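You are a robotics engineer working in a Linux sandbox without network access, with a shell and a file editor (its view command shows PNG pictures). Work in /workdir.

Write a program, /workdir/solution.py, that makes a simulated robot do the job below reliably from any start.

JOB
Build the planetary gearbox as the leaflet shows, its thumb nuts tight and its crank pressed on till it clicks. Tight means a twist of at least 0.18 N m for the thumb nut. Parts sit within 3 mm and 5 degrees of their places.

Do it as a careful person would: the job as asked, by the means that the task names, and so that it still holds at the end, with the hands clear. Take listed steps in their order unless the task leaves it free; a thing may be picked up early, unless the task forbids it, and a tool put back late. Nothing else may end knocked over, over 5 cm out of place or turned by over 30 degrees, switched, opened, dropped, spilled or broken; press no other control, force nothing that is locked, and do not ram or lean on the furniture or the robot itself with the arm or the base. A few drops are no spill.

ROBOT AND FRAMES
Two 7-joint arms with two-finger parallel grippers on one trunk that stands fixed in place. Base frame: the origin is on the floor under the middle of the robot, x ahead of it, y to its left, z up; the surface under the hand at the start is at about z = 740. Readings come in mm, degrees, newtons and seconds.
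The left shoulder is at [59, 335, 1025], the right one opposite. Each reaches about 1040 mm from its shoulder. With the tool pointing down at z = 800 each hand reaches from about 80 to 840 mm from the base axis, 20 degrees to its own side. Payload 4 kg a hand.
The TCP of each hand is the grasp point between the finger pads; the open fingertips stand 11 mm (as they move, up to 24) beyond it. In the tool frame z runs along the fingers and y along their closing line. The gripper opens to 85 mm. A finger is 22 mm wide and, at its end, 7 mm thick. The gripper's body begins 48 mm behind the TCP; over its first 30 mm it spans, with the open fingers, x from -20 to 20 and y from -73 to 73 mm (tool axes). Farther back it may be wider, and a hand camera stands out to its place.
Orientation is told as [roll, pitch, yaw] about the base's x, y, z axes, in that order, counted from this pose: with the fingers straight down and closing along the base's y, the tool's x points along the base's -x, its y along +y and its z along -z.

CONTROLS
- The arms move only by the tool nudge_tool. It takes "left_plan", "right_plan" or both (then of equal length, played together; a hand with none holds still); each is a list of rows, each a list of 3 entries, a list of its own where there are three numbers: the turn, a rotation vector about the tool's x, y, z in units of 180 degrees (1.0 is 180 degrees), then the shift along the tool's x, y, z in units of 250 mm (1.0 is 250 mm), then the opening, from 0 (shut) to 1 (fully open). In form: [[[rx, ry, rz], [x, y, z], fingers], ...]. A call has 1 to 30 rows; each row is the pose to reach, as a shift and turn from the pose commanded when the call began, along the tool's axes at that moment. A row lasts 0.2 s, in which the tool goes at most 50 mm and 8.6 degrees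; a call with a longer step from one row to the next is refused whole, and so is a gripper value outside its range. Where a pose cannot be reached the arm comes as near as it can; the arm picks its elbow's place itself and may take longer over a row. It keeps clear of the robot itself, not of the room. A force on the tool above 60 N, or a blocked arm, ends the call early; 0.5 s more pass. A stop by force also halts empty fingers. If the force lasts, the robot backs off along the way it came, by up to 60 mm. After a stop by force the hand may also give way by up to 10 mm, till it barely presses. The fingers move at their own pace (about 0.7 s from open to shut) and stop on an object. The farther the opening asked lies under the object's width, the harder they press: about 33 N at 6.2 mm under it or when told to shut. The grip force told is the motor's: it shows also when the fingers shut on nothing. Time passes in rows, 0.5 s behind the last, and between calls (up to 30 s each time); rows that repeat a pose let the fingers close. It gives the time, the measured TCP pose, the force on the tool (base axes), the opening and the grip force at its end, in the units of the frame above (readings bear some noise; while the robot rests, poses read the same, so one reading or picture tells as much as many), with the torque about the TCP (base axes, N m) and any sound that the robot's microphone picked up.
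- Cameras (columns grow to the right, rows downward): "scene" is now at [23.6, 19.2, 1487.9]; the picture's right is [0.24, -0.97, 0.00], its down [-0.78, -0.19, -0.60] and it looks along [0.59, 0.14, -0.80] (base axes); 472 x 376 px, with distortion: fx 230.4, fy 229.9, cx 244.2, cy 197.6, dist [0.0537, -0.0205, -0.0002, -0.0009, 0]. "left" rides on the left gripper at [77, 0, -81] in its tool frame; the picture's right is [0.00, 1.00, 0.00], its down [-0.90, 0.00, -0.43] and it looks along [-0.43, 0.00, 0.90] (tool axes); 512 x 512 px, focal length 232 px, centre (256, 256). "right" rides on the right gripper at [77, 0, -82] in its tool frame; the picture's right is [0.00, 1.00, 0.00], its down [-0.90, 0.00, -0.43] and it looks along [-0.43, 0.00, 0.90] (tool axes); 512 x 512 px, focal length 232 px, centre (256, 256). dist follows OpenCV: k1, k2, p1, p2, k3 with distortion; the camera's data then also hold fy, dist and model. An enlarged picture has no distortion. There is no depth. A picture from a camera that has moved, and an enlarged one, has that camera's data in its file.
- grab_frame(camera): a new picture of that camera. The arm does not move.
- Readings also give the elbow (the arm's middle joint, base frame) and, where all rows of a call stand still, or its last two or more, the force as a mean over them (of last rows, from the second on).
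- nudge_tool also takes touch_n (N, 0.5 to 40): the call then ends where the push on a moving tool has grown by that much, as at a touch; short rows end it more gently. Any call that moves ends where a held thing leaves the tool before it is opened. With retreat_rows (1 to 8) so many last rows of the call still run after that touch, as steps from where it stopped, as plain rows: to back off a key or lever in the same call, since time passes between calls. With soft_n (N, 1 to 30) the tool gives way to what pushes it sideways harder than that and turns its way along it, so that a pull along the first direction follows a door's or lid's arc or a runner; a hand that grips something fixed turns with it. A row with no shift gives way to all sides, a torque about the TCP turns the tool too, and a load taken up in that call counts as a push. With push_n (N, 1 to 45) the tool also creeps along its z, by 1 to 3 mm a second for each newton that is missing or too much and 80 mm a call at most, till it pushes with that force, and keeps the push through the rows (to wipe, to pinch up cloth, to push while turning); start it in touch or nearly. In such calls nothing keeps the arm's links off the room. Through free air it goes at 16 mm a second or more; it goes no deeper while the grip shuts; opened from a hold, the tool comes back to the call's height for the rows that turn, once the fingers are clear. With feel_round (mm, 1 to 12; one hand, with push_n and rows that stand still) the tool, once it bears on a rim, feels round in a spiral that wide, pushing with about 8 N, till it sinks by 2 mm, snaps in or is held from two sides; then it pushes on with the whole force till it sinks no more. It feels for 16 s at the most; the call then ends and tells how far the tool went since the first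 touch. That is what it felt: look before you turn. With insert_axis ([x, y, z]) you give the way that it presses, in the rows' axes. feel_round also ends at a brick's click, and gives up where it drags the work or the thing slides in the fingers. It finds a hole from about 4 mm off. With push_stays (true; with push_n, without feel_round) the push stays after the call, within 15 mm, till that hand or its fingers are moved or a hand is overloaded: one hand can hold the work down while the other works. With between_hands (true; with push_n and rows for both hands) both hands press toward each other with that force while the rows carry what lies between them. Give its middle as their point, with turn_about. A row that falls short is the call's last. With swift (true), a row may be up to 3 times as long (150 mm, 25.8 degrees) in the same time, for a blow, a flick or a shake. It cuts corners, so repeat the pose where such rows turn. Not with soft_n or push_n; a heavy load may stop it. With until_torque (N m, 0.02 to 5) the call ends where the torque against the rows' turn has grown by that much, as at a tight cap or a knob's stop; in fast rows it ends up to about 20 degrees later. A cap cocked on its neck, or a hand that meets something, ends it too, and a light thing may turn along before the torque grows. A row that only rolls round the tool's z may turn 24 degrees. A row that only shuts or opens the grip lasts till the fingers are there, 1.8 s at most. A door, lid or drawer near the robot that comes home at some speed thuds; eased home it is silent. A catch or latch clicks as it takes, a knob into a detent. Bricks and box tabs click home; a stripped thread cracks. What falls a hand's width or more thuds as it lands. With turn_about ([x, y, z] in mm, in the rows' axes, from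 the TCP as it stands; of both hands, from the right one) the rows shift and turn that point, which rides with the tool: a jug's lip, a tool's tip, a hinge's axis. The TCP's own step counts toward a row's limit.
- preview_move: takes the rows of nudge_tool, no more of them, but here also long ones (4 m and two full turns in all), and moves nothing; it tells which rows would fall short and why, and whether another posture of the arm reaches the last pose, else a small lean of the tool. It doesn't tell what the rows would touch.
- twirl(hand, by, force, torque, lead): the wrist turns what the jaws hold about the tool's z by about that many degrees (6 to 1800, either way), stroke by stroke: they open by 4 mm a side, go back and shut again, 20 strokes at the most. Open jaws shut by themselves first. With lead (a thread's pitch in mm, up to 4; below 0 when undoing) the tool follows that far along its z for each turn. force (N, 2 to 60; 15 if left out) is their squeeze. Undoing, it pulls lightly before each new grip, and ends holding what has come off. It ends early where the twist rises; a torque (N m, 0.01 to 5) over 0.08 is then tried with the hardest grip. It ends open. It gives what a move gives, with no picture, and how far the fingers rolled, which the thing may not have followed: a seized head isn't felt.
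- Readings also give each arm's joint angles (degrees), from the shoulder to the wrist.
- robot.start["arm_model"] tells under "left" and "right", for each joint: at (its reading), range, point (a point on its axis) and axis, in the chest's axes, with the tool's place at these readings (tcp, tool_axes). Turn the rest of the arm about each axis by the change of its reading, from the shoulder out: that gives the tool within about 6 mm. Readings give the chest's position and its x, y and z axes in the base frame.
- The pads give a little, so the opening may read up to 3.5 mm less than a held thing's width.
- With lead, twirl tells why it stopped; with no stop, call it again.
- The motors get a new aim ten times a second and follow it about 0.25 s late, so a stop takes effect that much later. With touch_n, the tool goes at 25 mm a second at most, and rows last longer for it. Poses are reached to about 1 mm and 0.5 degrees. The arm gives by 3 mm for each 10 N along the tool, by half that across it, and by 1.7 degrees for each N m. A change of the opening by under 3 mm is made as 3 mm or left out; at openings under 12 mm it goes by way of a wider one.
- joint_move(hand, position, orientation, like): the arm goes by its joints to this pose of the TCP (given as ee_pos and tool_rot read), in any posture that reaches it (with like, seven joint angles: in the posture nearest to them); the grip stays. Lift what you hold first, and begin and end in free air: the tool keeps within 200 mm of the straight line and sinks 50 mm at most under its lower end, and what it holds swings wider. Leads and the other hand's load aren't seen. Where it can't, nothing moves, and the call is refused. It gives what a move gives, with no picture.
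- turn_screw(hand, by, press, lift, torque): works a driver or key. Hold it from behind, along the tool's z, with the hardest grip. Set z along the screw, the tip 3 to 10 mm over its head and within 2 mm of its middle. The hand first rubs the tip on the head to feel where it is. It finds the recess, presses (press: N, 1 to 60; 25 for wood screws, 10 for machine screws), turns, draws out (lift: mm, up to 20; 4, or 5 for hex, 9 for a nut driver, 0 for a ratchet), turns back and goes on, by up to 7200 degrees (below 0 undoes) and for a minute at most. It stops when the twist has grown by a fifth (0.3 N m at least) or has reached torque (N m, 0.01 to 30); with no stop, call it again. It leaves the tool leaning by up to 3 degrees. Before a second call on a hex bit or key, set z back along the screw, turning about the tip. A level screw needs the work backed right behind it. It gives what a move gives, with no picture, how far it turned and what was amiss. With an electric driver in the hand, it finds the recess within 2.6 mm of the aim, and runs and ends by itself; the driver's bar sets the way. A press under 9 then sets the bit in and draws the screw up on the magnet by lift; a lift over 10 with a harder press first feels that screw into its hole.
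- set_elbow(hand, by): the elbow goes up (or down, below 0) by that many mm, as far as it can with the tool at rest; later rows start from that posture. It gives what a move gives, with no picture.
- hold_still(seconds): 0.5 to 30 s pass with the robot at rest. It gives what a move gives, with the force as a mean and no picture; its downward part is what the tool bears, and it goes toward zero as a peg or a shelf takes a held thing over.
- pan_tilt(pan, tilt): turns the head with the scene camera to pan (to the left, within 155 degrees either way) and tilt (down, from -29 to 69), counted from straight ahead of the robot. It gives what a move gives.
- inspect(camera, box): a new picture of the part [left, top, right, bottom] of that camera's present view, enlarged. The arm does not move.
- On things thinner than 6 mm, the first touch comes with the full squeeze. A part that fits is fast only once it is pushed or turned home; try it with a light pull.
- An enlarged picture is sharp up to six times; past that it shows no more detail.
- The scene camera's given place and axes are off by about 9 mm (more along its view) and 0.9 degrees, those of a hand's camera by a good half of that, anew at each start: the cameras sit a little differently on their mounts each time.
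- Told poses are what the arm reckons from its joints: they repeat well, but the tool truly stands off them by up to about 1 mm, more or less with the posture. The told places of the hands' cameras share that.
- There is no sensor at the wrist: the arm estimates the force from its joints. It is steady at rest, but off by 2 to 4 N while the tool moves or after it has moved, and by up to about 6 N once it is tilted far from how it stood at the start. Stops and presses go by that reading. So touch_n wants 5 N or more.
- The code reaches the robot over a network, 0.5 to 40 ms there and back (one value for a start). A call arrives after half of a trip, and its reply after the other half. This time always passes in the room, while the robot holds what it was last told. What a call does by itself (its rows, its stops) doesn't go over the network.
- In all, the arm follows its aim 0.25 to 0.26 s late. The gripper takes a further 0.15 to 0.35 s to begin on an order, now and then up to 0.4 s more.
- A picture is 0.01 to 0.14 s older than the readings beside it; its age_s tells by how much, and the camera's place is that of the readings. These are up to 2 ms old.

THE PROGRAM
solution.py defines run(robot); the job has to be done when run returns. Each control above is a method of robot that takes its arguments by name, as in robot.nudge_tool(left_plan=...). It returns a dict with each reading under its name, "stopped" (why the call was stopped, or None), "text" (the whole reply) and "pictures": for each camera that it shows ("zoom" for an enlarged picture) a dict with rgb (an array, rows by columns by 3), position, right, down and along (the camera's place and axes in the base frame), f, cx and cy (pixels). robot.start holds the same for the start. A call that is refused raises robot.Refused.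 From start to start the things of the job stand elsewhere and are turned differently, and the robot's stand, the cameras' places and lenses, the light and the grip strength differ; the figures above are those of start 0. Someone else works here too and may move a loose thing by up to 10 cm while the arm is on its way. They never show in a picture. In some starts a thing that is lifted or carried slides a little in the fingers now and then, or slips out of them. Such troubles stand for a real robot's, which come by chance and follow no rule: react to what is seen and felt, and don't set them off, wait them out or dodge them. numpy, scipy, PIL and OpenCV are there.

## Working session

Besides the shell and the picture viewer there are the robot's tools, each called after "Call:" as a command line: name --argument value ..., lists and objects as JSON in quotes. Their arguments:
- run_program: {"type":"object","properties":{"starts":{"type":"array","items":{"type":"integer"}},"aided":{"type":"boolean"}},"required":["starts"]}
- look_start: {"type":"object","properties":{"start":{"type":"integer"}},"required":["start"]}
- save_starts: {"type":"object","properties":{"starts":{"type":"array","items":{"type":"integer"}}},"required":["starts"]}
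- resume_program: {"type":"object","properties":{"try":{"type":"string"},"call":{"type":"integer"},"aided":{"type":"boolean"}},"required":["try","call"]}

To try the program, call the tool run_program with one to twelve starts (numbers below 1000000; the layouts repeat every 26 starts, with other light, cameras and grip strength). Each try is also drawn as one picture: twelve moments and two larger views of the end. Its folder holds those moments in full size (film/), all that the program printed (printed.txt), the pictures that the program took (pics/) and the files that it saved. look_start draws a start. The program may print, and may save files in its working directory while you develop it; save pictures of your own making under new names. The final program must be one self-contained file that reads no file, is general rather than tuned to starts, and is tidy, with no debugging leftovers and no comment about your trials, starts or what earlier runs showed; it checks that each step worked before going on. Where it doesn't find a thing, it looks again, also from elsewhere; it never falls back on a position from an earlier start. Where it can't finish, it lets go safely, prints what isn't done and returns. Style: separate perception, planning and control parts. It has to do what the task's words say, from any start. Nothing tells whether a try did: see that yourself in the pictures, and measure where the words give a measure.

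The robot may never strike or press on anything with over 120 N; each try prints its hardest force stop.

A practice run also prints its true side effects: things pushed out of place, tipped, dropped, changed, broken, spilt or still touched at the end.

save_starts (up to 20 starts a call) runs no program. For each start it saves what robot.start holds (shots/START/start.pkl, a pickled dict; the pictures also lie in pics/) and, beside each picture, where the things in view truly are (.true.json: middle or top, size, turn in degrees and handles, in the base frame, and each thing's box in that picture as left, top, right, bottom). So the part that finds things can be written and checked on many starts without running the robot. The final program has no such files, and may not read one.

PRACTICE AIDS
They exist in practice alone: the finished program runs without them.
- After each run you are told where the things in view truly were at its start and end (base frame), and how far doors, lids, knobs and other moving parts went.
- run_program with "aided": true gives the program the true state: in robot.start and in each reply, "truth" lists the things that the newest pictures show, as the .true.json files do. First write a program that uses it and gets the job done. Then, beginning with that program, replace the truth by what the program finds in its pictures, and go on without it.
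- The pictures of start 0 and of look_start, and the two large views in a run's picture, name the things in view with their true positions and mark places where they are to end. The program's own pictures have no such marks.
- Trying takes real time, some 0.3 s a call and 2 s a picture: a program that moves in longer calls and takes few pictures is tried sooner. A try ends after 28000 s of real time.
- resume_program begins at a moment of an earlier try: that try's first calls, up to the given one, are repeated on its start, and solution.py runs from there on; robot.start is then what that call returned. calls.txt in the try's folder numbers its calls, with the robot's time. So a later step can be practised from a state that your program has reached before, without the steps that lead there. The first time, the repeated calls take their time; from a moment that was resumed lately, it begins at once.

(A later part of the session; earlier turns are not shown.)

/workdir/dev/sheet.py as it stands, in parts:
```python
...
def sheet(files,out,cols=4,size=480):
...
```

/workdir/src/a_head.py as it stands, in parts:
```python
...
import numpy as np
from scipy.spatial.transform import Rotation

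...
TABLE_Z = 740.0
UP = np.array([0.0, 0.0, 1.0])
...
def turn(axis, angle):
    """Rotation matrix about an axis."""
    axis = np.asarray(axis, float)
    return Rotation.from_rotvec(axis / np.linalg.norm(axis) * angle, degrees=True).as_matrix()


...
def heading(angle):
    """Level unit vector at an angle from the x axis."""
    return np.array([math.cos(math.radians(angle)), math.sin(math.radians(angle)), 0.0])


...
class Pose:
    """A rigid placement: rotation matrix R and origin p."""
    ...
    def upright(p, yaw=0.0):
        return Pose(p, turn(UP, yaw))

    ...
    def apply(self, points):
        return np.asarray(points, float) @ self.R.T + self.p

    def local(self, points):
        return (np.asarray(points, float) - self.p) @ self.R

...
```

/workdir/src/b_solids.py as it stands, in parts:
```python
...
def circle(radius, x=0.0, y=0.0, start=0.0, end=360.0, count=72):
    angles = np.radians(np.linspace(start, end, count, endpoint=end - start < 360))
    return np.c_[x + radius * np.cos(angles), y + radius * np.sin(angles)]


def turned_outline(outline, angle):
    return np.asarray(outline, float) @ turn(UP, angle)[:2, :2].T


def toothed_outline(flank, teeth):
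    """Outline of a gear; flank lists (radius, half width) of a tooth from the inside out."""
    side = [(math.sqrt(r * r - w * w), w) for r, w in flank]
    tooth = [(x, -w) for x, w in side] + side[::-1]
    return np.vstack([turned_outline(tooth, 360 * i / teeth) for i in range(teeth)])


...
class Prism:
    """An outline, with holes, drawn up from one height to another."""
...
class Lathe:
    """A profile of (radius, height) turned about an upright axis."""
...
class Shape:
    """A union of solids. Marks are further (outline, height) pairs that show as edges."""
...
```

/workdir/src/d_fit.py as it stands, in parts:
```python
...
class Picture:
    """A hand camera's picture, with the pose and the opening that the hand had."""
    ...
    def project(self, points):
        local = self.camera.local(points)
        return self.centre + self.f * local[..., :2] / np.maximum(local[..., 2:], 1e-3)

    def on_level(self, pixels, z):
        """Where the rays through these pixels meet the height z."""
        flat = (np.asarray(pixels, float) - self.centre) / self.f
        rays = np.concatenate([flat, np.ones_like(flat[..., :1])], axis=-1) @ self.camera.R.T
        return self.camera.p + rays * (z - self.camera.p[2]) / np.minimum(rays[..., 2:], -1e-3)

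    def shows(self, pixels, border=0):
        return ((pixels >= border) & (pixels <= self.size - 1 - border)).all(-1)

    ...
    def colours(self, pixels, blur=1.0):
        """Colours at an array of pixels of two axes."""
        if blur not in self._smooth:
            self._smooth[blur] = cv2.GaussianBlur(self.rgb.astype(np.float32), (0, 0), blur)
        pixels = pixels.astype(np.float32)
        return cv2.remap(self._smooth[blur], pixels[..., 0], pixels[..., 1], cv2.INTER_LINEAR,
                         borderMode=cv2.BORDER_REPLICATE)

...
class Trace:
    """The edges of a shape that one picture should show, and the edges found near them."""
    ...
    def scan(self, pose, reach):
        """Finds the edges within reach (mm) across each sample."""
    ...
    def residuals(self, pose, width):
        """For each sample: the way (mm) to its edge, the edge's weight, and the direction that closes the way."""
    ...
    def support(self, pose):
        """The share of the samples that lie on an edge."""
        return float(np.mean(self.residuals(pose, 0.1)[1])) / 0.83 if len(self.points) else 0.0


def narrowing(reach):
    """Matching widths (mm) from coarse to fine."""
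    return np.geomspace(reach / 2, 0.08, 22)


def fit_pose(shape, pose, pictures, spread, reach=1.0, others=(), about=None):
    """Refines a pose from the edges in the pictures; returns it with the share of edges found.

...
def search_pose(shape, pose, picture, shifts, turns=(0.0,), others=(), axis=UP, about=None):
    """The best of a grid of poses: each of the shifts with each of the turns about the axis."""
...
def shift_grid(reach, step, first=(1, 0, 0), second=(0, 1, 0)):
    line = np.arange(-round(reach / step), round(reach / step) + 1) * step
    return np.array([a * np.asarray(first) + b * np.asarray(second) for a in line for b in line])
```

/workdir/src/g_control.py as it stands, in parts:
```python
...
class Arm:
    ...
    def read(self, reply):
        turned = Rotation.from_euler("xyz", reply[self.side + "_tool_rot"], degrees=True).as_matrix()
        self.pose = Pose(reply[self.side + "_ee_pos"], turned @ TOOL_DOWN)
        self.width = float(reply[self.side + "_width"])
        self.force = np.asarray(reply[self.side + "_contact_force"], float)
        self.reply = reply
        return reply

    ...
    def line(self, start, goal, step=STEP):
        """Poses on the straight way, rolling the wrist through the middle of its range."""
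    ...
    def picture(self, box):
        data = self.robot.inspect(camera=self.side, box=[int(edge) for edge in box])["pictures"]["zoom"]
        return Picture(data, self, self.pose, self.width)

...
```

View /workdir/pics/sheet.png

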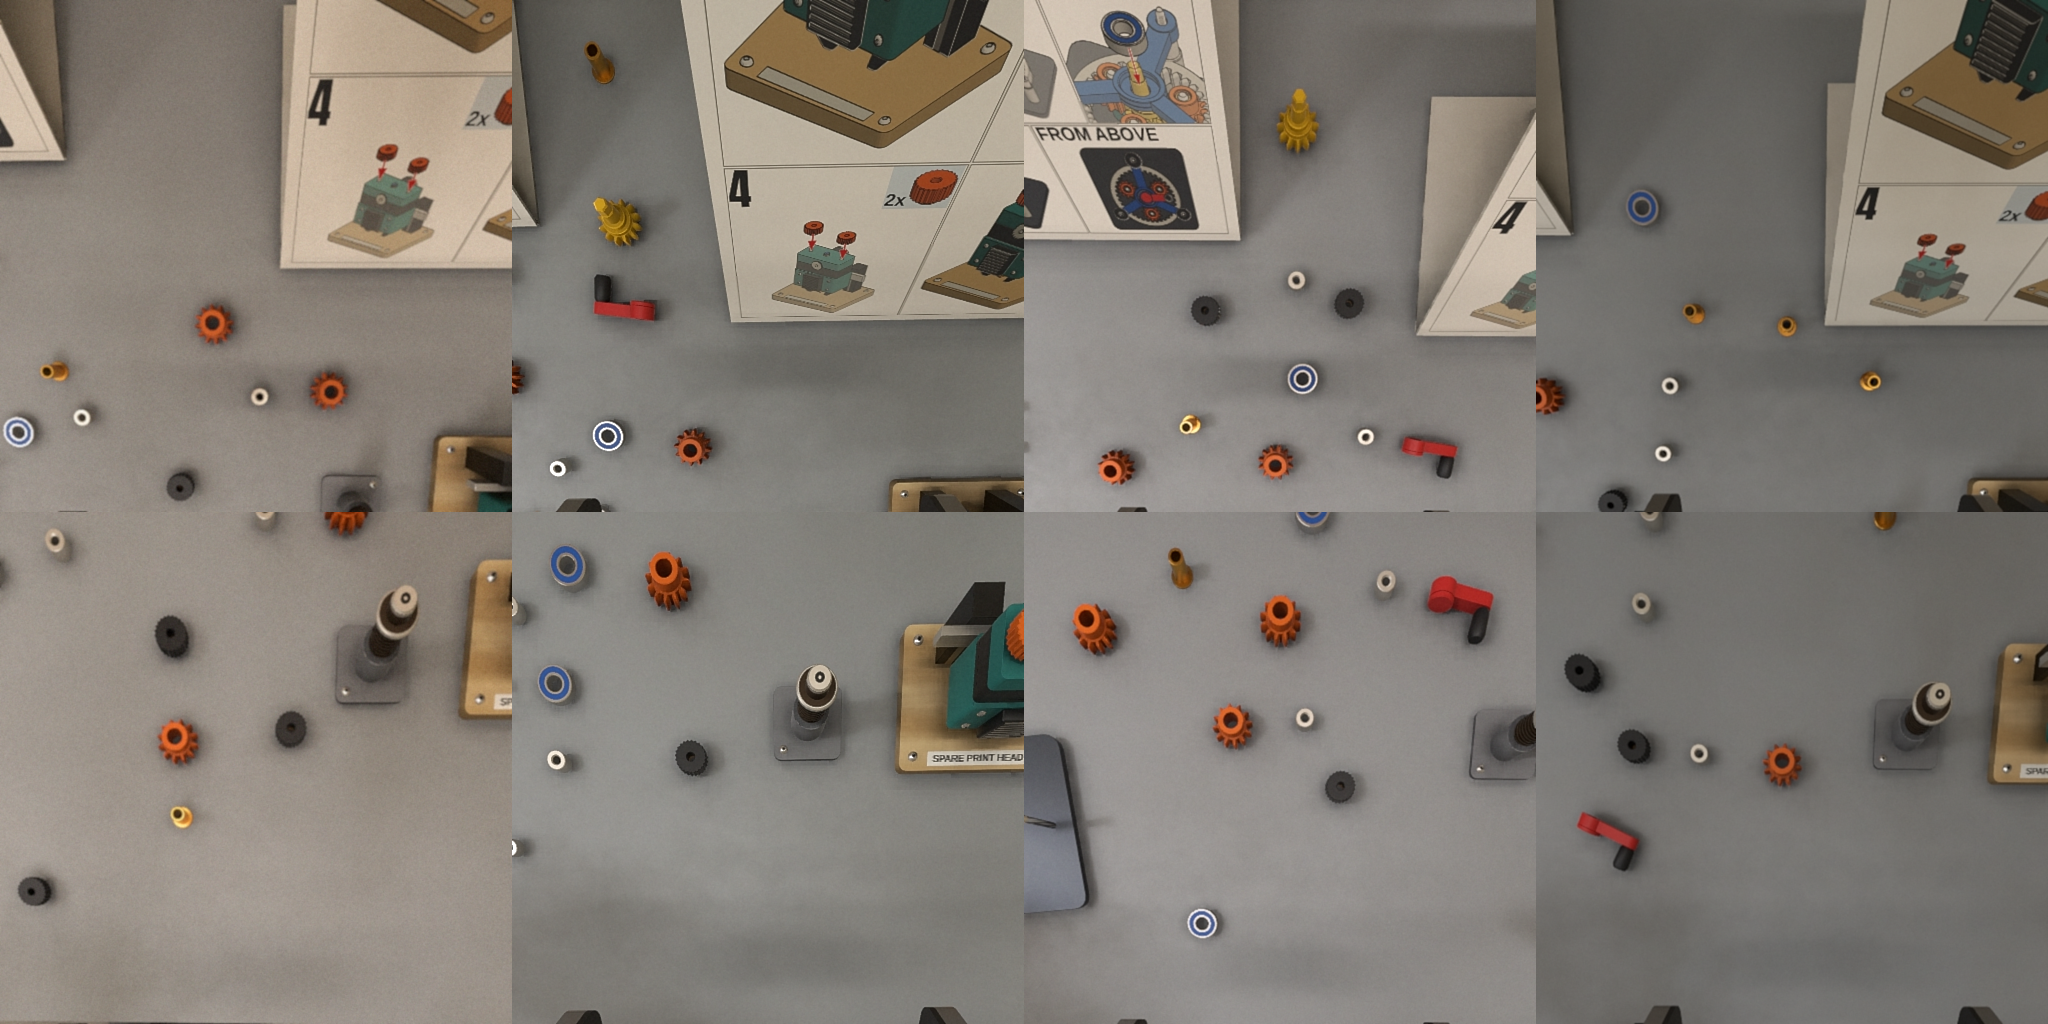

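```bash
cd /workdir; cat >> src/b_solids.py <<'E'


class Group:
    """Shapes held together in fixed places; it can be fitted like a single shape."""

    def __init__(self, members):
        self.members = list(members)
        self.points = np.vstack([pose.apply(shape.points) for shape, pose in self.members])
        self.middle = (self.points.min(0) + self.points.max(0)) / 2

    def distance(self, points):
        return np.min([shape.distance(pose.local(points)) for shape, pose in self.members], axis=0)

    def hides(self, points, eye, margin=-0.09):
        return np.any([shape.hides(pose.local(points), pose.local(eye), margin) for shape, pose in self.members], axis=0)

    def edges_seen_from(self, eye):
        found = []
        for index, (shape, pose) in enumerate(self.members):
            points, directions = shape.edges_seen_from(pose.local(eye))
            points, directions = pose.apply(points), directions @ pose.R.T
            for other, at in self.members[:index] + self.members[index + 1:]:
                seen = ~other.hides(at.local(points), at.local(eye))
                points, directions = points[seen], directions[seen]
            found.append((points, directions))
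        return np.vstack([points for points, _ in found]), np.vstack([directions for _, directions in found])
E
cat > src/c_kit.py <<'E'


# ======================================================================================
# The kit and the hand. Each part's origin is on its axis, at its underside.
# ======================================================================================

POST_ANGLES, POST_CIRCLE = (90, 210, 330), 62.0
PIN_ANGLES, PIN_CIRCLE = (30, 150, 270), 30.0
PLATE_TOP = 10.0
CRANK_ARM = 38.0


def tube(outer, inner, height, chamfer=0.5, lead_in=0.5, bottom=0.0):
    return [(inner + lead_in, bottom), (outer - chamfer, bottom), (outer, bottom + chamfer), (outer, height - chamfer),
            (outer - chamfer, height), (inner + lead_in, height), (inner, height - lead_in), (inner, bottom + lead_in)]


def pin(radius, bottom, top, tip):
    return [(0, bottom), (radius, bottom), (radius, top - 1.6), (tip, top), (0, top)]


def around(radius, angles):
    return [radius * heading(angle)[:2] for angle in angles]


def gear_teeth():
    return Prism(toothed_outline([(12.1, 2.0), (13.4, 2.1), (15.0, 1.8), (17.2, 0.6)], 12), 1.2, 10.0)


def base_shape():
    corners = ((1, 1, 0), (-1, 1, 90), (-1, -1, 180), (1, -1, 270))
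    plate = np.vstack([circle(12, 64 * x, 8 + 60 * y, start, start + 90, 7) for x, y, start in corners])
    shaft = [(0, PLATE_TOP), (5.9, PLATE_TOP), (5.9, 15.9), (5.0, 16.7), (3.9, 16.7), (3.9, 38.6), (2.7, 40.3), (0, 40.3)]
    posts = [Lathe(pin(2.85, PLATE_TOP, 64.2, 1.9), at) for at in around(POST_CIRCLE, POST_ANGLES)]
    return Shape([Prism(plate, 0, PLATE_TOP), Lathe(shaft), *posts], 0.8)


def bearing_shape():
    seals = [(circle(radius), z) for radius in (8.0, 12.17) for z in (0, 8)]
    return Shape([Lathe(tube(14, 6.1, 8))], 0.6, seals)


def carrier_shape():
    arm = np.vstack([[(10, -9)], circle(9, PIN_CIRCLE, 0, -90, 90, 9), [(10, 9)]])
    return Shape([Lathe([(6.3, 0), (19, 0), (19, 11), (6.3, 11)])]
                 + [Prism(turned_outline(arm, angle), 0, 11) for angle in PIN_ANGLES]
                 + [Lathe(pin(3.9, 11, 35.2, 2.7), at) for at in around(PIN_CIRCLE, PIN_ANGLES)], 0.8)


def bush_shape():
    return Shape([Lathe([(4.15, 0), (9, 0), (9, 1.7), (8.7, 2), (6, 2), (6, 21.6), (5.6, 22), (4.5, 22), (4.15, 21.6)])], 0.5)


def planet_shape():
    return Shape([Lathe(tube(10.5, 6.2, 20.8)), gear_teeth()], 0.6)


def sun_shape():
    steps = [(0, 0), (11.5, 0), (11.5, 17.5), (11, 18), (9, 18), (9, 23), (8.5, 23.5), (5.9, 23.5), (5.9, 38.3), (5.4, 38.8), (0, 38.8)]
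    return Shape([Lathe(steps), gear_teeth(), Prism(circle(5.4, count=6), 38.8, 47.8), Prism(circle(4.1, count=6), 47.8, 49)], 0.6)


def ring_shape():
    gaps = turned_outline(toothed_outline([(42.6, 2.85), (47.8, 0.75)], 36), 5)
    lugs = [Lathe([(3.25, 0), (9, 0), (9, 26.9), (3.25, 26.9)], at) for at in around(POST_CIRCLE, POST_ANGLES)]
    return Shape([Prism(circle(55.1, count=180), 16, 26.9, [gaps]), *lugs], 1.2)


def spacer_shape():
    return Shape([Lathe(tube(7.5, 3.25, 12, lead_in=1.0))], 0.5)


def bridge_shape():
    arm = [(16, -7), (56, -7), (56, 7), (16, 7)]
    hub = [(7.1, 0), (19, 0), (19, 7.5), (15, 7.5), (14.2, 6.5), (14.2, 3), (7.1, 3)]
    return Shape([Lathe(hub)] + [Prism(turned_outline(arm, angle), 0, 7.2) for angle in POST_ANGLES]
                 + [Lathe([(3.3, 0), (9.5, 0), (9.5, 7.2), (3.3, 7.2)], at) for at in around(POST_CIRCLE, POST_ANGLES)], 1.0)


def nut_shape():
    knurl = np.vstack([turned_outline([(13, 0), 11.9 * heading(7.5)[:2]], 15 * i) for i in range(24)])
    return Shape([Prism(knurl, 2, 14, [circle(3.2)]), Lathe([(3, 0), (6, 0), (6, 2), (3, 2)])], 0.6)


def crank_shape():
    arm = np.vstack([[(5, -7)], circle(7, CRANK_ARM, 0, -90, 90, 13), [(5, 7)]])
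    hub = Prism(circle(9), 0, 11, [circle(5.6, count=6)])
    cap = Lathe([(0, 11), (9, 11), (9, 13.4), (8.4, 14), (0, 14)])
    return Shape([hub, cap, Prism(arm, 0, 10), Lathe(pin(6, 10, 30, 4.6), (CRANK_ARM, 0))], 0.6)


class Kind:
    """A kind of part. Its period is the turn after which it looks the same; None where it is round."""

    def __init__(self, name, shape, colour, period=None):
        self.name, self.shape, self.colour, self.period = name, shape, colour, period
        self.height = float(shape.points[:, 2].max())
        self.radius = float(np.hypot(*shape.points[:, :2].T).max())


BASE = Kind("base", base_shape(), "dark", 360)
BEARING = Kind("bearing", bearing_shape(), "blue")
CARRIER = Kind("carrier", carrier_shape(), "teal", 120)
BUSH = Kind("bush", bush_shape(), "yellow")
PLANET = Kind("planet gear", planet_shape(), "orange", 30)
SUN = Kind("sun gear", sun_shape(), "yellow", 60)
RING = Kind("ring gear", ring_shape(), "pale", 120)
SPACER = Kind("spacer", spacer_shape(), "pale")
BRIDGE = Kind("bridge", bridge_shape(), "blue", 120)
NUT = Kind("thumb nut", nut_shape(), "dark", 15)
CRANK = Kind("crank", crank_shape(), "red", 360)
KINDS = (BASE, BEARING, CARRIER, BUSH, PLANET, SUN, RING, SPACER, BRIDGE, NUT, CRANK)

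WRIST_LENGTH = 309.5


def rectangle(half_width, near, far):
    return [(-half_width, near), (half_width, near), (half_width, far), (-half_width, far)]


FINGER = Shape([Prism(rectangle(11, 0, 7), -38, 0), Prism(rectangle(7.5, 7, 13.5), -40, -6),
                Prism(rectangle(15, 0, 33), -62, -40), Prism(rectangle(20, -8, 45), -80, -62)], 3.0)


def fingertip(opening):
    """How far the fingertips stand beyond the TCP."""
    return float(np.interp(opening, (20, 30, 40, 50, 70, 85), (24.1, 23.4, 22.4, 20.8, 16.0, 10.6)))


def finger_solids(tool, opening):
    return [(FINGER, tool @ Pose.upright([0, side * opening / 2, fingertip(opening)], 90 - 90 * side)) for side in (1, -1)]


def box_points(low, high, spacing):
    """Points on the faces of a box."""
    lines = [np.linspace(a, b, math.ceil((b - a) / spacing) + 1) for a, b in zip(low, high)]
    points = np.stack(np.meshgrid(*lines), -1).reshape(-1, 3)
    return points[((points == low) | (points == high)).any(1)]


def hand_points(opening):
    """Points on the fingers, and on the rest of the hand and the wrist, in the tool's frame."""
    side, tip = opening / 2, fingertip(opening)
    finger = np.vstack([box_points((-11, side, tip - 38), (11, side + 7, tip), 3.0),
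                        box_points((-7.5, side + 7, tip - 40), (7.5, side + 13.5, tip - 6), 4.0)])
    knuckle = max(side + 33, 60 + opening / 4)
    body = [box_points((-14, -side - 33, tip - 62), (14, side + 33, tip - 42), 6.0),
            box_points((-19, -(side + 33 + knuckle) / 2, -62), (19, (side + 33 + knuckle) / 2, tip - 62), 8.0),
            box_points((-19, -min(knuckle, 75), -95), (19, min(knuckle, 75), -55), 8.0),
            box_points((-58, -17, -124), (-33, 17, -83), 9.0),
            box_points((65, -16, -118), (99, 16, -83), 9.0),
            box_points((35, -45, -175), (80, 45, -130), 12.0)]
    body += [np.c_[circle(40 if z > -160 else 48, count=20), np.full(20, z)] for z in range(-98, -360, -15)]
    body = np.vstack(body)
    between = (np.abs(body[:, 1]) < side - 3) & (body[:, 2] > -48)
    return np.vstack([finger, finger * [1, -1, 1]]), body[~between]
E
cat > dev/s1.py <<'E'
import sys
for f in ('src/a_head.py','src/b_solids.py','src/c_kit.py','src/d_fit.py'): exec(open(f).read())
import pickle
np.set_printoptions(precision=2,suppress=True,linewidth=170)
def load(s):
    import os
    class A: pass
    if os.path.exists(f'runs/010_start{s}'):
        d=pickle.load(open(f'runs/010_start{s}/data.pkl','rb')); arms={}
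        for k,v in d['mount'].items(): arms[k]=A(); arms[k].mount=Pose(*v); arms[k].side=k
        return [Picture(c,arms[a],Pose(p,R),w) for t,a,c,p,R,w in d['out'] if t=='survey']
    d=pickle.load(open(f'runs/009_start{s}/survey.pkl','rb')); a=A(); a.mount=Pose(*d['mount']['left']); a.side='left'
    return [Picture(c,a,Pose(p,R),85) for n,c,p,R in d['out'][:4]]
E
cat > dev/s2.py <<'E'
exec(open('dev/s1.py').read())
def table_pixels(picture):
    logs = cv2.GaussianBlur(np.log(picture.rgb + np.float32(10)), (0, 0), 1.4)
    slope = np.sqrt((cv2.Sobel(logs, -1, 1, 0) ** 2 + cv2.Sobel(logs, -1, 0, 1) ** 2).mean(2)) / 8
    flat = slope < max(0.014, 3.2 * np.percentile(slope, 35))
    flat = cv2.erode(flat.astype(np.uint8), np.ones((3, 3)))
    _, labels, stats, _ = cv2.connectedComponentsWithStats(flat, connectivity=4)
    table = (labels == 1 + stats[1:, cv2.CC_STAT_AREA].argmax()).astype(np.float32)
    small = [cv2.resize(a, None, fx=1 / 8, fy=1 / 8, interpolation=cv2.INTER_AREA) for a in (logs * table[..., None], table)]
    sums = [cv2.GaussianBlur(a, (0, 0), 3) + 0.01 * cv2.GaussianBlur(a, (0, 0), 15) for a in small]
    field = cv2.resize(sums[0] / (sums[1][..., None] + 1e-9), logs.shape[1::-1])
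    print(round(float(np.percentile(slope,35)),4),end=' ')
    return table > 0, logs - field
rows=[]
for s in map(int,sys.argv[1:]):
    ims=[]
    for p in load(s):
        t,r=table_pixels(p)
        im=np.clip(128*np.exp(r),0,255).astype('u1')[:,:,::-1].copy(); im[t]=im[t]*[.6,1,.6]
        ims.append(cv2.resize(im,(330,330),interpolation=cv2.INTER_AREA))
    while len(ims)<6: ims.insert(0,ims[0]*0)
    rows.append(np.hstack(ims))
cv2.imwrite('pics/sheet.png',np.vstack(rows))
E
time python3 dev/s2.py 11 4 10 3 7
```

```text
0.0027 0.0032 0.0021 0.0023 0.0032 0.0024 0.0021 0.0026 0.002 0.0022 0.003 0.002 0.0019 0.0027 0.002 0.0025 0.0029 0.0026 0.0017 0.002 0.0024 0.0029 0.0035 0.0029 0.0028 0.0031 0.0039 0.0034 
real	0m3.191s
user	0m3.071s
sys	0m0.420s
```

View /workdir/pics/sheet.png

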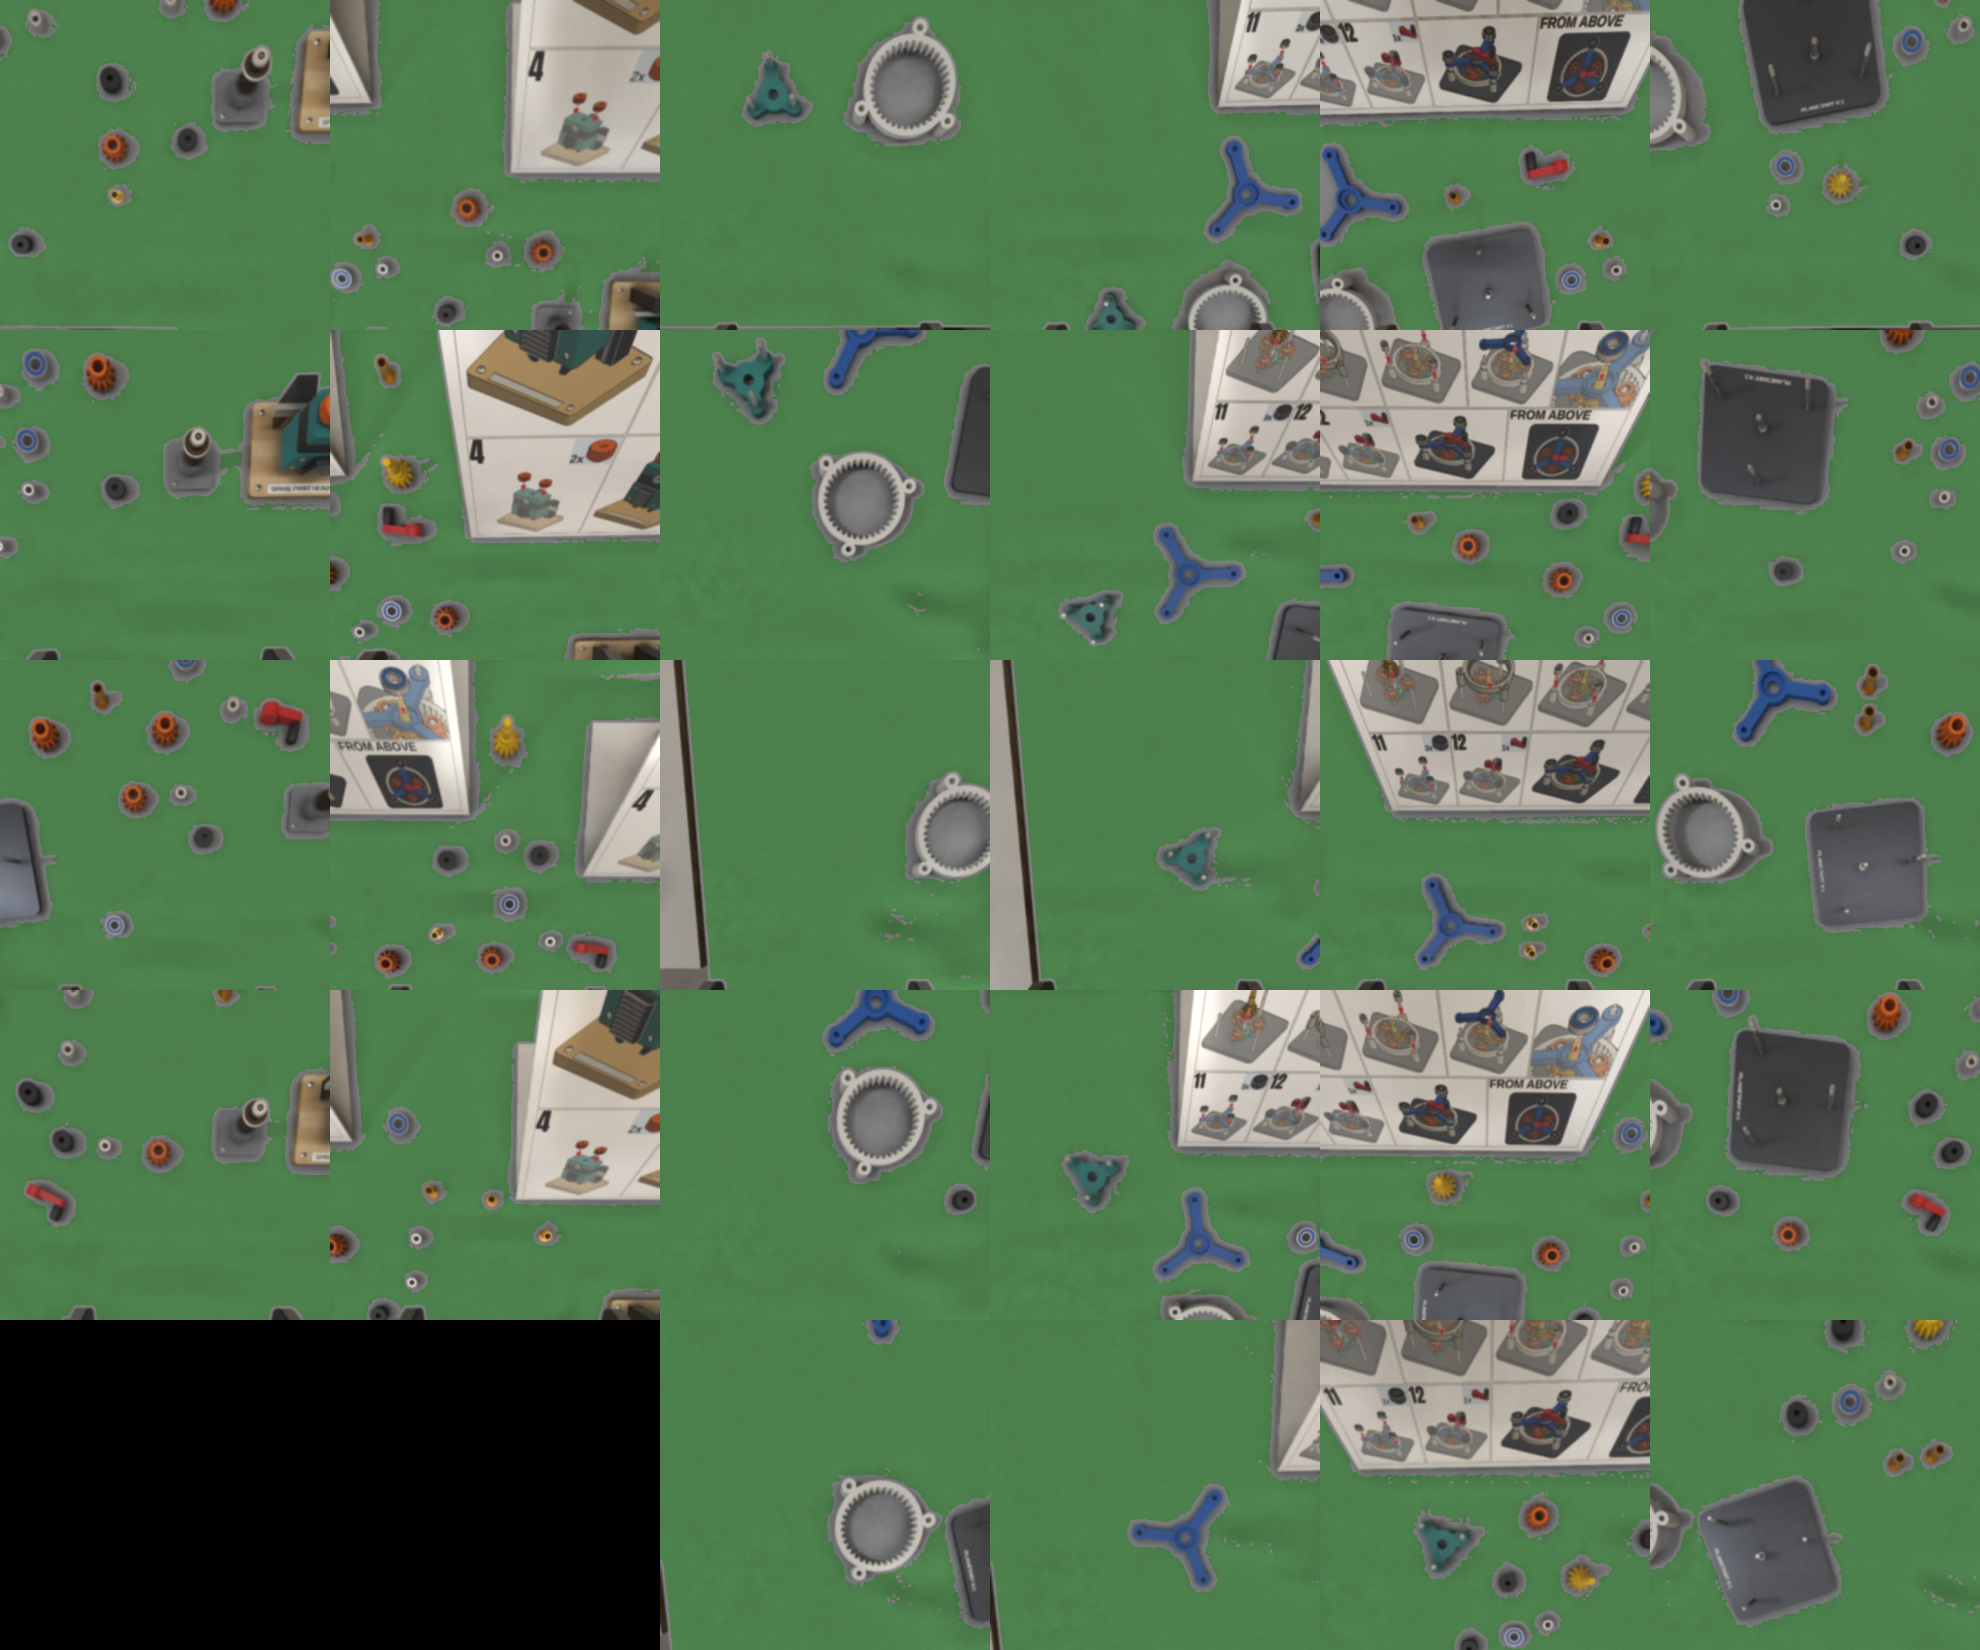

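```bash
cd /workdir; python3 - <<'E'
import re
s=open('src/c_kit.py').read()
a=s.index('class Kind:'); b=s.index('WRIST_LENGTH')
s=s[:a]+'''class Grip:
    """A place to pinch a part: a point of it, how far the fingertips may pass that point, and the closing line.

    With no closing line given, any line across the part's axis will do.
    """

    def __init__(self, point, depth, width, closing=None):
        self.point, self.depth, self.width, self.closing = np.asarray(point, float), depth, width, closing


def arm_grips(angles, radius, height, depth, width, across=90):
    return [Grip(radius * heading(a) + height * UP, depth, width, heading(a + across)) for a in angles]


class Kind:
    """A kind of part.

    period: the turn after which it looks the same; None where it is round.
    tumbles: the turns about its x axis that lead from standing upright to its other ways of lying.
    """

    def __init__(self, name, shape, colour, period, grips, tumbles=(), spare_grips=()):
        self.name, self.shape, self.colour, self.period = name, shape, colour, period
        self.grips, self.spare_grips, self.tumbles = grips, list(spare_grips), tumbles
        self.radius = float(np.hypot(*shape.points[:, :2].T).max())
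        self.height = float(shape.points[:, 2].max())

    def resting(self, axes, spot, level=TABLE_Z):
        """The pose with these axes in which the part lies on a level with its middle over a spot."""
        x, y = np.subtract(spot[:2], (axes @ self.shape.middle)[:2])
        return Pose([x, y, level - (self.shape.points @ axes[2]).min()], axes)


BASE = Kind("base", base_shape(), "grey", 360, [Grip((0, 0, 30), 10, 7.8)])
BEARING = Kind("bearing", bearing_shape(), "blue", None, [Grip((0, 0, 5.8), 4, 28)], (90,))
CARRIER = Kind("carrier", carrier_shape(), "teal", 120, arm_grips(PIN_ANGLES, 29, 7, 5, 18))
BUSH = Kind("bush", bush_shape(), "yellow", None, [Grip((0, 0, 16), 8, 12)], (98, 180))
PLANET = Kind("planet gear", planet_shape(), "orange", 30, [Grip((0, 0, 17.5), 4.5, 21)], (90, 124, 180))
SUN = Kind("sun gear", sun_shape(), "yellow", 60, [Grip((0, 0, 33), 7, 11.8)], (108,))
RING = Kind("ring gear", ring_shape(), "white", 120, arm_grips(POST_ANGLES, 56.7, 23, 7, 28.6, across=0))
SPACER = Kind("spacer", spacer_shape(), "steel", None, [Grip((0, 0, 9), 6, 15)], (90,))
BRIDGE = Kind("bridge", bridge_shape(), "blue", 120, arm_grips(POST_ANGLES, 34, 5.2, 3.5, 14))
NUT = Kind("thumb nut", nut_shape(), "black", 15, [Grip((0, 0, 10.5), 7, 25.8)], (90, 180))
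CRANK = Kind("crank", crank_shape(), "red", 360, [Grip((0, 0, 9), 6, 18, heading(90))], (90, -90),
             [Grip((CRANK_ARM, 0, 23), 5, 12), Grip((0, 0, 7), 7, 14, UP)])
KINDS = (BASE, BEARING, CARRIER, BUSH, PLANET, SUN, RING, SPACER, BRIDGE, NUT, CRANK)

'''+s[b:]
open('src/c_kit.py','w').write(s)
E
cat > src/e_spot.py <<'E'


# ======================================================================================
# Perception: the table, the parts that lie on it, and what else stands there
# ======================================================================================

class Thing:
    """A part as it was last seen. Its rating tells how well it was seen."""

    def __init__(self, kind, pose, rating=1.0):
        self.kind, self.pose, self.rating = kind, pose, rating

    @property
    def solid(self):
        return self.kind.shape, self.pose

    @property
    def middle(self):
        return self.pose.apply(self.kind.shape.middle)

    @property
    def points(self):
        return self.pose.apply(self.kind.shape.points)


def disc(radius):
    return cv2.getStructuringElement(cv2.MORPH_ELLIPSE, (2 * radius + 1, 2 * radius + 1))


def grown(mask, radius):
    return cv2.dilate(mask.astype(np.uint8), disc(radius)) > 0


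def opened(mask, radius):
    return cv2.morphologyEx(mask.astype(np.uint8), cv2.MORPH_OPEN, disc(radius)) > 0


def closed(mask, radius):
    return ~opened(~mask, radius)


def silhouette(picture, shape, pose):
    mask = np.zeros(picture.size[::-1], np.uint8)
    pixels = np.clip(picture.project(pose.apply(shape.points)), -2000, 2000)
    cv2.fillConvexPoly(mask, cv2.convexHull(np.rint(pixels).astype(np.int32)), 1)
    return mask > 0


class Overview:
    """A picture from high above, split into the bare table and patches of the kit's colours."""

    HUES = {"red": (-25, 14), "orange": (14, 36), "yellow": (36, 75), "teal": (140, 195), "blue": (195, 260)}

    def __init__(self, picture):
        self.picture = picture
        logs = cv2.GaussianBlur(np.log(picture.rgb + np.float32(10)), (0, 0), 1.4)
        slope = np.sqrt((cv2.Sobel(logs, -1, 1, 0) ** 2 + cv2.Sobel(logs, -1, 0, 1) ** 2).mean(2)) / 8
        flat = ~grown(slope > max(0.014, 3.2 * np.percentile(slope, 35)), 1)
        _, labels, stats, _ = cv2.connectedComponentsWithStats(flat.astype(np.uint8), connectivity=4)
        table = labels == 1 + stats[1:, cv2.CC_STAT_AREA].argmax()
        red, green, blue = np.moveaxis(logs - self.spread_out(logs, table), 2, 0)
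        light = (red + green + blue) / 3
        across, up = red - (green + blue) / 2, (green - blue) * math.sqrt(0.75)
        self.tint, hue = np.hypot(across, up), np.degrees(np.arctan2(up, across))
        shade = (slope < 0.05) & (self.tint < 0.15) & (light < 0.06) & (light > -0.55)
        for _ in range(8):
            table |= grown(table, 1) & shade
        self.bare = closed(table, 2)
        coloured = ~self.bare & (self.tint > 0.33)
        self.masks = {name: coloured & ((hue - low) % 360 < high - low) for name, (low, high) in self.HUES.items()}
        plain = ~self.bare & ~grown(opened(coloured, 1), 3)
        self.masks["white"] = opened(plain & (light > 0.13), 1)
        self.masks["black"] = opened(closed(plain & (light < -0.42), 2), 4)
        self.masks["grey"] = opened(closed(plain & (light < 0.03), 5), 22)
        self.masks["steel"] = opened(plain & ~grown(self.masks["black"], 5), 3)

    @staticmethod
    def spread_out(values, known):
        """A smooth field through the values that are known."""
        known = known.astype(np.float32)
        small = [cv2.resize(a, None, fx=1 / 8, fy=1 / 8, interpolation=cv2.INTER_AREA) for a in (values * known[..., None], known)]
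        total, weight = [cv2.GaussianBlur(a, (0, 0), 3) + 0.01 * cv2.GaussianBlur(a, (0, 0), 15) for a in small]
        return cv2.resize(total / (weight[..., None] + 1e-9), known.shape[::-1])

    def patches(self, colour):
        """Patches of a colour that lie whole in the picture, with table round them."""
        mask = closed(self.masks[colour], 2) if colour in self.HUES else self.masks[colour]
        for outline in cv2.findContours(mask.astype(np.uint8), cv2.RETR_EXTERNAL, cv2.CHAIN_APPROX_NONE)[0]:
            if cv2.contourArea(outline) > 50 and self.picture.shows(outline, 2).all():
                patch = cv2.fillConvexPoly(np.zeros(mask.shape, np.uint8), cv2.convexHull(outline), 1) > 0
                if self.bare[grown(patch, 14) & ~grown(patch, 8)].mean() > 0.45:
                    yield patch

    def parts(self):
        found = []
        for colour in self.masks:
            for patch in self.patches(colour):
                guesses = [self.explain(patch, kind) for kind in KINDS if kind.colour == colour]
                found += sorted(filter(None, guesses), key=lambda thing: -thing.rating)[:1]
        return found

    def explain(self, patch, kind):
        """The pose in which a part of this kind accounts for the patch, if there is one."""
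        picture = self.picture
        spot = picture.on_level(np.argwhere(patch).mean(0)[::-1], TABLE_Z + 0.4 * min(kind.height, 25))
        upright = kind.resting(np.eye(3), spot)
        if not 0.3 < patch.sum() / silhouette(picture, kind.shape, upright).sum() < 2.6:
            return None
        best = None
        for tumble in (0, *kind.tumbles):
            pose = kind.resting(turn((1, 0, 0), tumble), spot)
            pose, _ = settle(kind, pose, picture, reach=6 + kind.radius / 6, turns=180)
            outline = silhouette(picture, kind.shape, pose)
            overlap = (outline & patch).sum() / (outline | patch).sum()
            rating = Trace.rate(kind.shape, pose, picture) * overlap * (0.85 if tumble and kind is not CRANK else 1)
            if best is None or rating > best.rating:
                best = Thing(kind, pose, rating)
            if best.rating > 0.6:
                break
        return best if best.rating > 0.25 else None


def settle(kind, pose, picture, reach, turns=0.0, others=()):
    """Finds a part that rests within reach (mm) and within so many degrees of a pose; also gives the share of edges found."""
    upright = pose.lean < 20
    period = (kind.period or 0) if upright else 360
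    span = min(turns, period / 2)
    step = max(reach / 7, 0.5)
    centre = pose.apply(kind.shape.middle)
    count = math.ceil(span / np.clip(math.degrees(1.5 * step / kind.shape.radius), 2, 12))
    pose, _ = search_pose(kind.shape, pose, picture, shift_grid(reach, step), np.linspace(-span, span, 2 * count + 1),
                          others, about=centre)
    rocking = 0 if upright else 2
    return fit_pose(kind.shape, pose, [picture], (3, 3, 0.3, rocking, rocking, 5 if period else 0), max(1.5 * step, 1), others)


class ObstacleMap:
    """How high things that are not of the kit may stand over each cell of the table.

    Whatever lies on the way from a camera to a bit of bare table is free.
    """

    CELL, CEILING, UNSEEN = 5.0, 350.0, 70.0
    LOW, HIGH = np.array([150.0, -650.0]), np.array([1150.0, 800.0])

    def __init__(self):
        xs, ys = (np.arange(low, high + 1, self.CELL) for low, high in zip(self.LOW, self.HIGH))
        self.cells = np.stack(np.meshgrid(xs, ys, indexing="ij"), -1)
        self.free_from = np.full(self.cells.shape[:2], self.CEILING)
        self.filled_to = np.zeros(self.cells.shape[:2])
        self._room = None

    def carve(self, overview, solids):
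        """Takes in a picture; the given solids are accounted for elsewhere, and count as table."""
        picture, bare = overview.picture, overview.bare.copy()
        for shape, pose in solids:
            bare |= grown(silhouette(picture, shape, pose), 7)
        taken = opened(~bare, 3)
        for height in np.arange(0, self.CEILING - 40, 10):
            pixels = picture.project(np.dstack([self.cells, np.full(self.cells.shape[:2], TABLE_Z + height)]))
            shown = picture.shows(pixels)
            columns, rows = np.rint(pixels[shown]).astype(int).T
            self.free_from[shown] = np.minimum(self.free_from[shown], np.where(taken[rows, columns], self.CEILING, height))
            self.filled_to[shown] = np.maximum(self.filled_to[shown], np.where(taken[rows, columns], height + 60, 0))
        self._room = None

    @property
    def heights(self):
        return np.minimum(self.free_from, np.where(self.filled_to > 0, np.maximum(self.filled_to, self.UNSEEN), 0))

    def index(self, points):
        index = np.rint((points - np.r_[self.LOW, TABLE_Z]) / self.CELL).astype(int)
        return np.clip(index, 0, np.r_[self.cells.shape[:2], self.CEILING / self.CELL].astype(int) - 1).T

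    def room(self, points):
        """The distance from the nearest of the points to an obstacle."""
        if self._room is None:
            filled = np.arange(0, self.CEILING, self.CELL) < self.heights[..., None]
            self._room = (ndimage.distance_transform_edt(~filled).astype(np.float32) - 0.5) * self.CELL
        return float(self._room[tuple(self.index(points))].min())

    def is_bare(self, points):
        """Whether the table was seen bare under all of the points."""
        return not self.free_from[tuple(self.index(points)[:2])].any()
E
python3 - <<'E'
s=open('/workdir/src/a_head.py').read()
s=s.replace("from scipy.spatial.transform import Rotation","from scipy import ndimage, optimize\nfrom scipy.spatial.transform import Rotation")
open('/workdir/src/a_head.py','w').write(s)
s=open('/workdir/src/d_fit.py').read()
s=s.replace('''        return float(np.mean(self.residuals(pose, 0.1)[1])) / 0.83 if len(self.points) else 0.0
''','''        return float(np.mean(self.residuals(pose, 0.1)[1])) / 0.83 if len(self.points) else 0.0

    @staticmethod
    def rate(shape, pose, picture, others=()):
        trace = Trace(shape, pose, picture, others)
        if len(trace.points) <= 10:
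            return 0.0
        trace.scan(pose, 0.6)
        return trace.support(pose)
''')
open('/workdir/src/d_fit.py','w').write(s)
E
sed -i "s#'src/d_fit.py')#'src/d_fit.py','src/e_spot.py')#" dev/s1.py
cat > dev/s3.py <<'E'
exec(open('dev/s1.py').read())
import time,json
rows=[]
for s in map(int,sys.argv[1:]):
    t0=time.time(); m=ObstacleMap(); al=[]; ovs=[]
    for p in load(s):
        o=Overview(p); f=o.parts(); al+=f; ovs.append(o)
    t1=time.time()
    for o in ovs: m.carve(o,[t.solid for t in al])
    m.room(np.array([[500,0,800.]]))
    print('start',s,round(t1-t0,1),round(time.time()-t1,1))
    for k in KINDS: print('  ',k.name,' '.join(f'({t.pose.p[0]:.0f},{t.pose.p[1]:.0f} y{t.pose.yaw:.0f} l{t.pose.lean:.0f} r{t.rating:.2f})' for t in sorted(al,key=lambda t:t.pose.p[0]) if t.kind is k))
    im=cv2.applyColorMap(np.clip(m.heights*1.2,0,255).astype('u1'),cv2.COLORMAP_JET)
    for t in al:
        i=m.index(t.points); im[i[0],i[1]]=255
    rows.append(cv2.resize(im[::-1,::-1],None,fx=2,fy=2,interpolation=0))
while len(rows)%2: rows.append(rows[0]*0)
cv2.imwrite('pics/sheet.png',np.vstack([np.hstack(rows[i:i+2]) for i in range(0,len(rows),2)]))
E
python3 dev/s3.py 11 4 10 3
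```

```text
start 11 51.7 3.3
   base 
   bearing (511,170 y0 l0 r0.57) (656,10 y0 l0 r0.40) (658,6 y0 l0 r0.54)
   carrier (595,518 y-27 l0 r0.62)
   bush (471,-143 y0 l0 r0.65) (714,-29 y0 l0 r0.63) (714,-33 y0 l0 r0.79) (773,173 y0 l0 r0.66)
   planet gear (532,-143 y-13 l0 r0.71) (695,-278 y-13 l0 r0.69) (754,-174 y6 l0 r0.72)
   sun gear (487,96 y-31 l0 r0.64)
   ring gear (595,350 y23 l0 r0.73)
   spacer (460,183 y0 l0 r0.65) (635,-329 y0 l0 r0.26) (671,-51 y0 l0 r0.69) (672,-52 y0 l0 r0.48) (673,-55 y0 l0 r0.74) (674,-54 y0 l0 r0.54) (690,-214 y0 l0 r0.44)
   bridge (774,322 y50 l0 r0.86)
   thumb nut (405,-8 y3 l0 r0.54) (405,-12 y5 l0 r0.71) (540,-238 y2 l0 r0.60) (605,-139 y1 l0 r0.56) (610,-141 y7 l0 r0.57)
   crank (805,30 y109 l85 r0.48)
start 4 77.8 2.7
   base (587,194 y83 l0 r0.76)
   bearing (564,-45 y0 l0 r0.43) (576,-37 y0 l0 r0.46) (646,-64 y0 l0 r0.51) (654,-58 y0 l0 r0.44) (660,-56 y0 l0 r0.45)
   carrier (644,541 y45 l0 r0.54) (645,542 y45 l0 r0.62)
   bush (563,13 y0 l0 r0.59) (778,225 y0 l0 r0.63) (954,-77 y0 l0 r0.59)
   planet gear (643,-139 y-7 l0 r0.74) (649,-135 y-7 l0 r0.77) (700,25 y4 l0 r0.76) (746,156 y-3 l0 r0.82)
   sun gear (839,-83 y19 l0 r0.60)
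   ring gear (500,402 y-44 l0 r0.78)
   spacer (437,7 y0 l0 r0.71) (506,-42 y0 l0 r0.70) (516,-35 y0 l0 r0.56) (617,-17 y0 l0 r0.64) (617,-18 y0 l0 r0.62) (624,527 y-35 l89 r0.27) (624,-12 y0 l0 r0.50)
   bridge (705,402 y61 l0 r0.90)
   thumb nut (410,173 y-8 l0 r0.70) (518,-148 y-5 l0 r0.63) (789,22 y4 l0 r0.66)
   crank (759,-100 y76 l87 r0.50)
start 10 71.8 3.0
   base (457,66 y-174 l0 r0.82)
   bearing (374,-137 y0 l0 r0.43) (704,-231 y0 l0 r0.46)
   carrier (768,399 y55 l0 r0.71)
   bush (634,64 y0 l0 r0.61) (637,64 y0 l0 r0.64) (654,-130 y0 l0 r0.45) (662,-126 y0 l0 r0.57) (674,62 y0 l0 r0.64) (677,61 y0 l0 r0.57)
   planet gear (542,-169 y7 l0 r0.65) (615,-57 y-14 l0 r0.66) (620,-54 y16 l0 r0.63) (621,-209 y16 l0 r0.65) (621,-43 y17 l0 r0.77) (623,-43 y-14 l0 r0.75) (626,-206 y-13 l0 r0.65)
   sun gear (906,-225 y-29 l0 r0.59)
   ring gear (497,275 y56 l0 r0.60)
   spacer (461,-16 y114 l92 r0.26) (546,-229 y0 l0 r0.62) (644,-291 y0 l0 r0.60) (652,-289 y0 l0 r0.61) (788,-225 y0 l0 r0.52)
   bridge (674,181 y52 l0 r0.85)
   thumb nut (492,-260 y4 l0 r0.65) (763,-146 y5 l0 r0.58) (769,-270 y-3 l0 r0.69)
   crank (641,-336 y-110 l90 r0.48) (649,-334 y-113 l83 r0.55)
start 3 96.2 3.4
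   base (577,170 y174 l0 r0.75)
   bearing (700,232 y0 l0 r0.50) (701,236 y0 l0 r0.43) (838,-63 y0 l0 r0.41) (849,-85 y0 l0 r0.42)
   carrier (783,534 y25 l0 r0.65)
   bush (704,-283 y0 l0 r0.71) (753,-207 y0 l0 r0.57) (764,-123 y0 l0 r0.47)
   planet gear (406,163 y16 l0 r0.74) (513,-202 y-10 l0 r0.70) (674,40 y1 l0 r0.73) (678,38 y1 l0 r0.73)
   sun gear (772,187 y-28 l0 r0.62)
   ring gear (550,381 y-47 l0 r0.76)
   spacer (521,-132 y0 l0 r0.57) (625,-70 y0 l0 r0.70) (631,-90 y0 l0 r0.54) (637,-91 y0 l0 r0.51) (689,-79 y0 l0 r0.70) (700,-101 y0 l0 r0.50)
   bridge (692,386 y38 l0 r0.84)
   thumb nut (451,258 y-6 l0 r0.58) (453,260 y-6 l0 r0.65) (516,-56 y-10 l0 r0.58) (527,-76 y-12 l0 r0.50) (572,-16 y-3 l0 r0.60) (583,-38 y-4 l0 r0.47)
   crank (458,-15 y-128 l92 r0.43) (469,-37 y-113 l85 r0.53)
```

```bash
cd /workdir; python3 -m cProfile -s tottime dev/s3.py 10 2>&1 | grep -A22 'tottime' | cut -c1-150
```

```text
   ncalls  tottime  percall  cumtime  percall filename:lineno(function)
   121304   14.520    0.000   14.520    0.000 {method 'reduce' of 'numpy.ufunc' objects}
   213561   14.115    0.000   19.935    0.000 <string>:51(__call__)
    12286    7.956    0.001   13.726    0.001 <string>:20(project)
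     6570    6.380    0.001   37.700    0.006 <string>:142(hides)
    28526    5.646    0.000    5.661    0.000 <string>:73(local)
       62    5.284    0.085   78.826    1.271 <string>:149(search_pose)
     4194    5.169    0.001    5.169    0.001 {remap}
   122363    4.160    0.000   15.527    0.000 <string>:93(distance)
    91198    3.528    0.000   12.120    0.000 <string>:67(distance)
   427610    2.418    0.000    2.418    0.000 _methods.py:98(_clip)
     2004    2.401    0.001   20.742    0.010 <string>:44(contrast)
   441576    1.589    0.000    1.589    0.000 {method 'astype' of 'numpy.ndarray' objects}
   427610    1.151    0.000    4.661    0.000 fromnumeric.py:2241(clip)
      458    0.922    0.002    0.922    0.002 {dilate}
    30585    0.830    0.000    7.270    0.000 _linalg.py:2623(norm)
    42036    0.800    0.000    0.846    0.000 <string>:70(apply)
        1    0.630    0.630    0.630    0.630 {built-in method scipy.ndimage._nd_image.euclidean_feature_transform}
    15265    0.591    0.000    0.748    0.000 _index_tricks_impl.py:344(__getitem__)
    70380    0.588    0.000   30.216    0.000 <string>:139(distance)
   525970    0.565    0.000    0.566    0.000 {built-in method builtins.getattr}
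   434663    0.506    0.000    3.637    0.000 fromnumeric.py:51(_wrapfunc)
    70380    0.498    0.000    1.838    0.000 fromnumeric.py:69(_wrapreduction)
```

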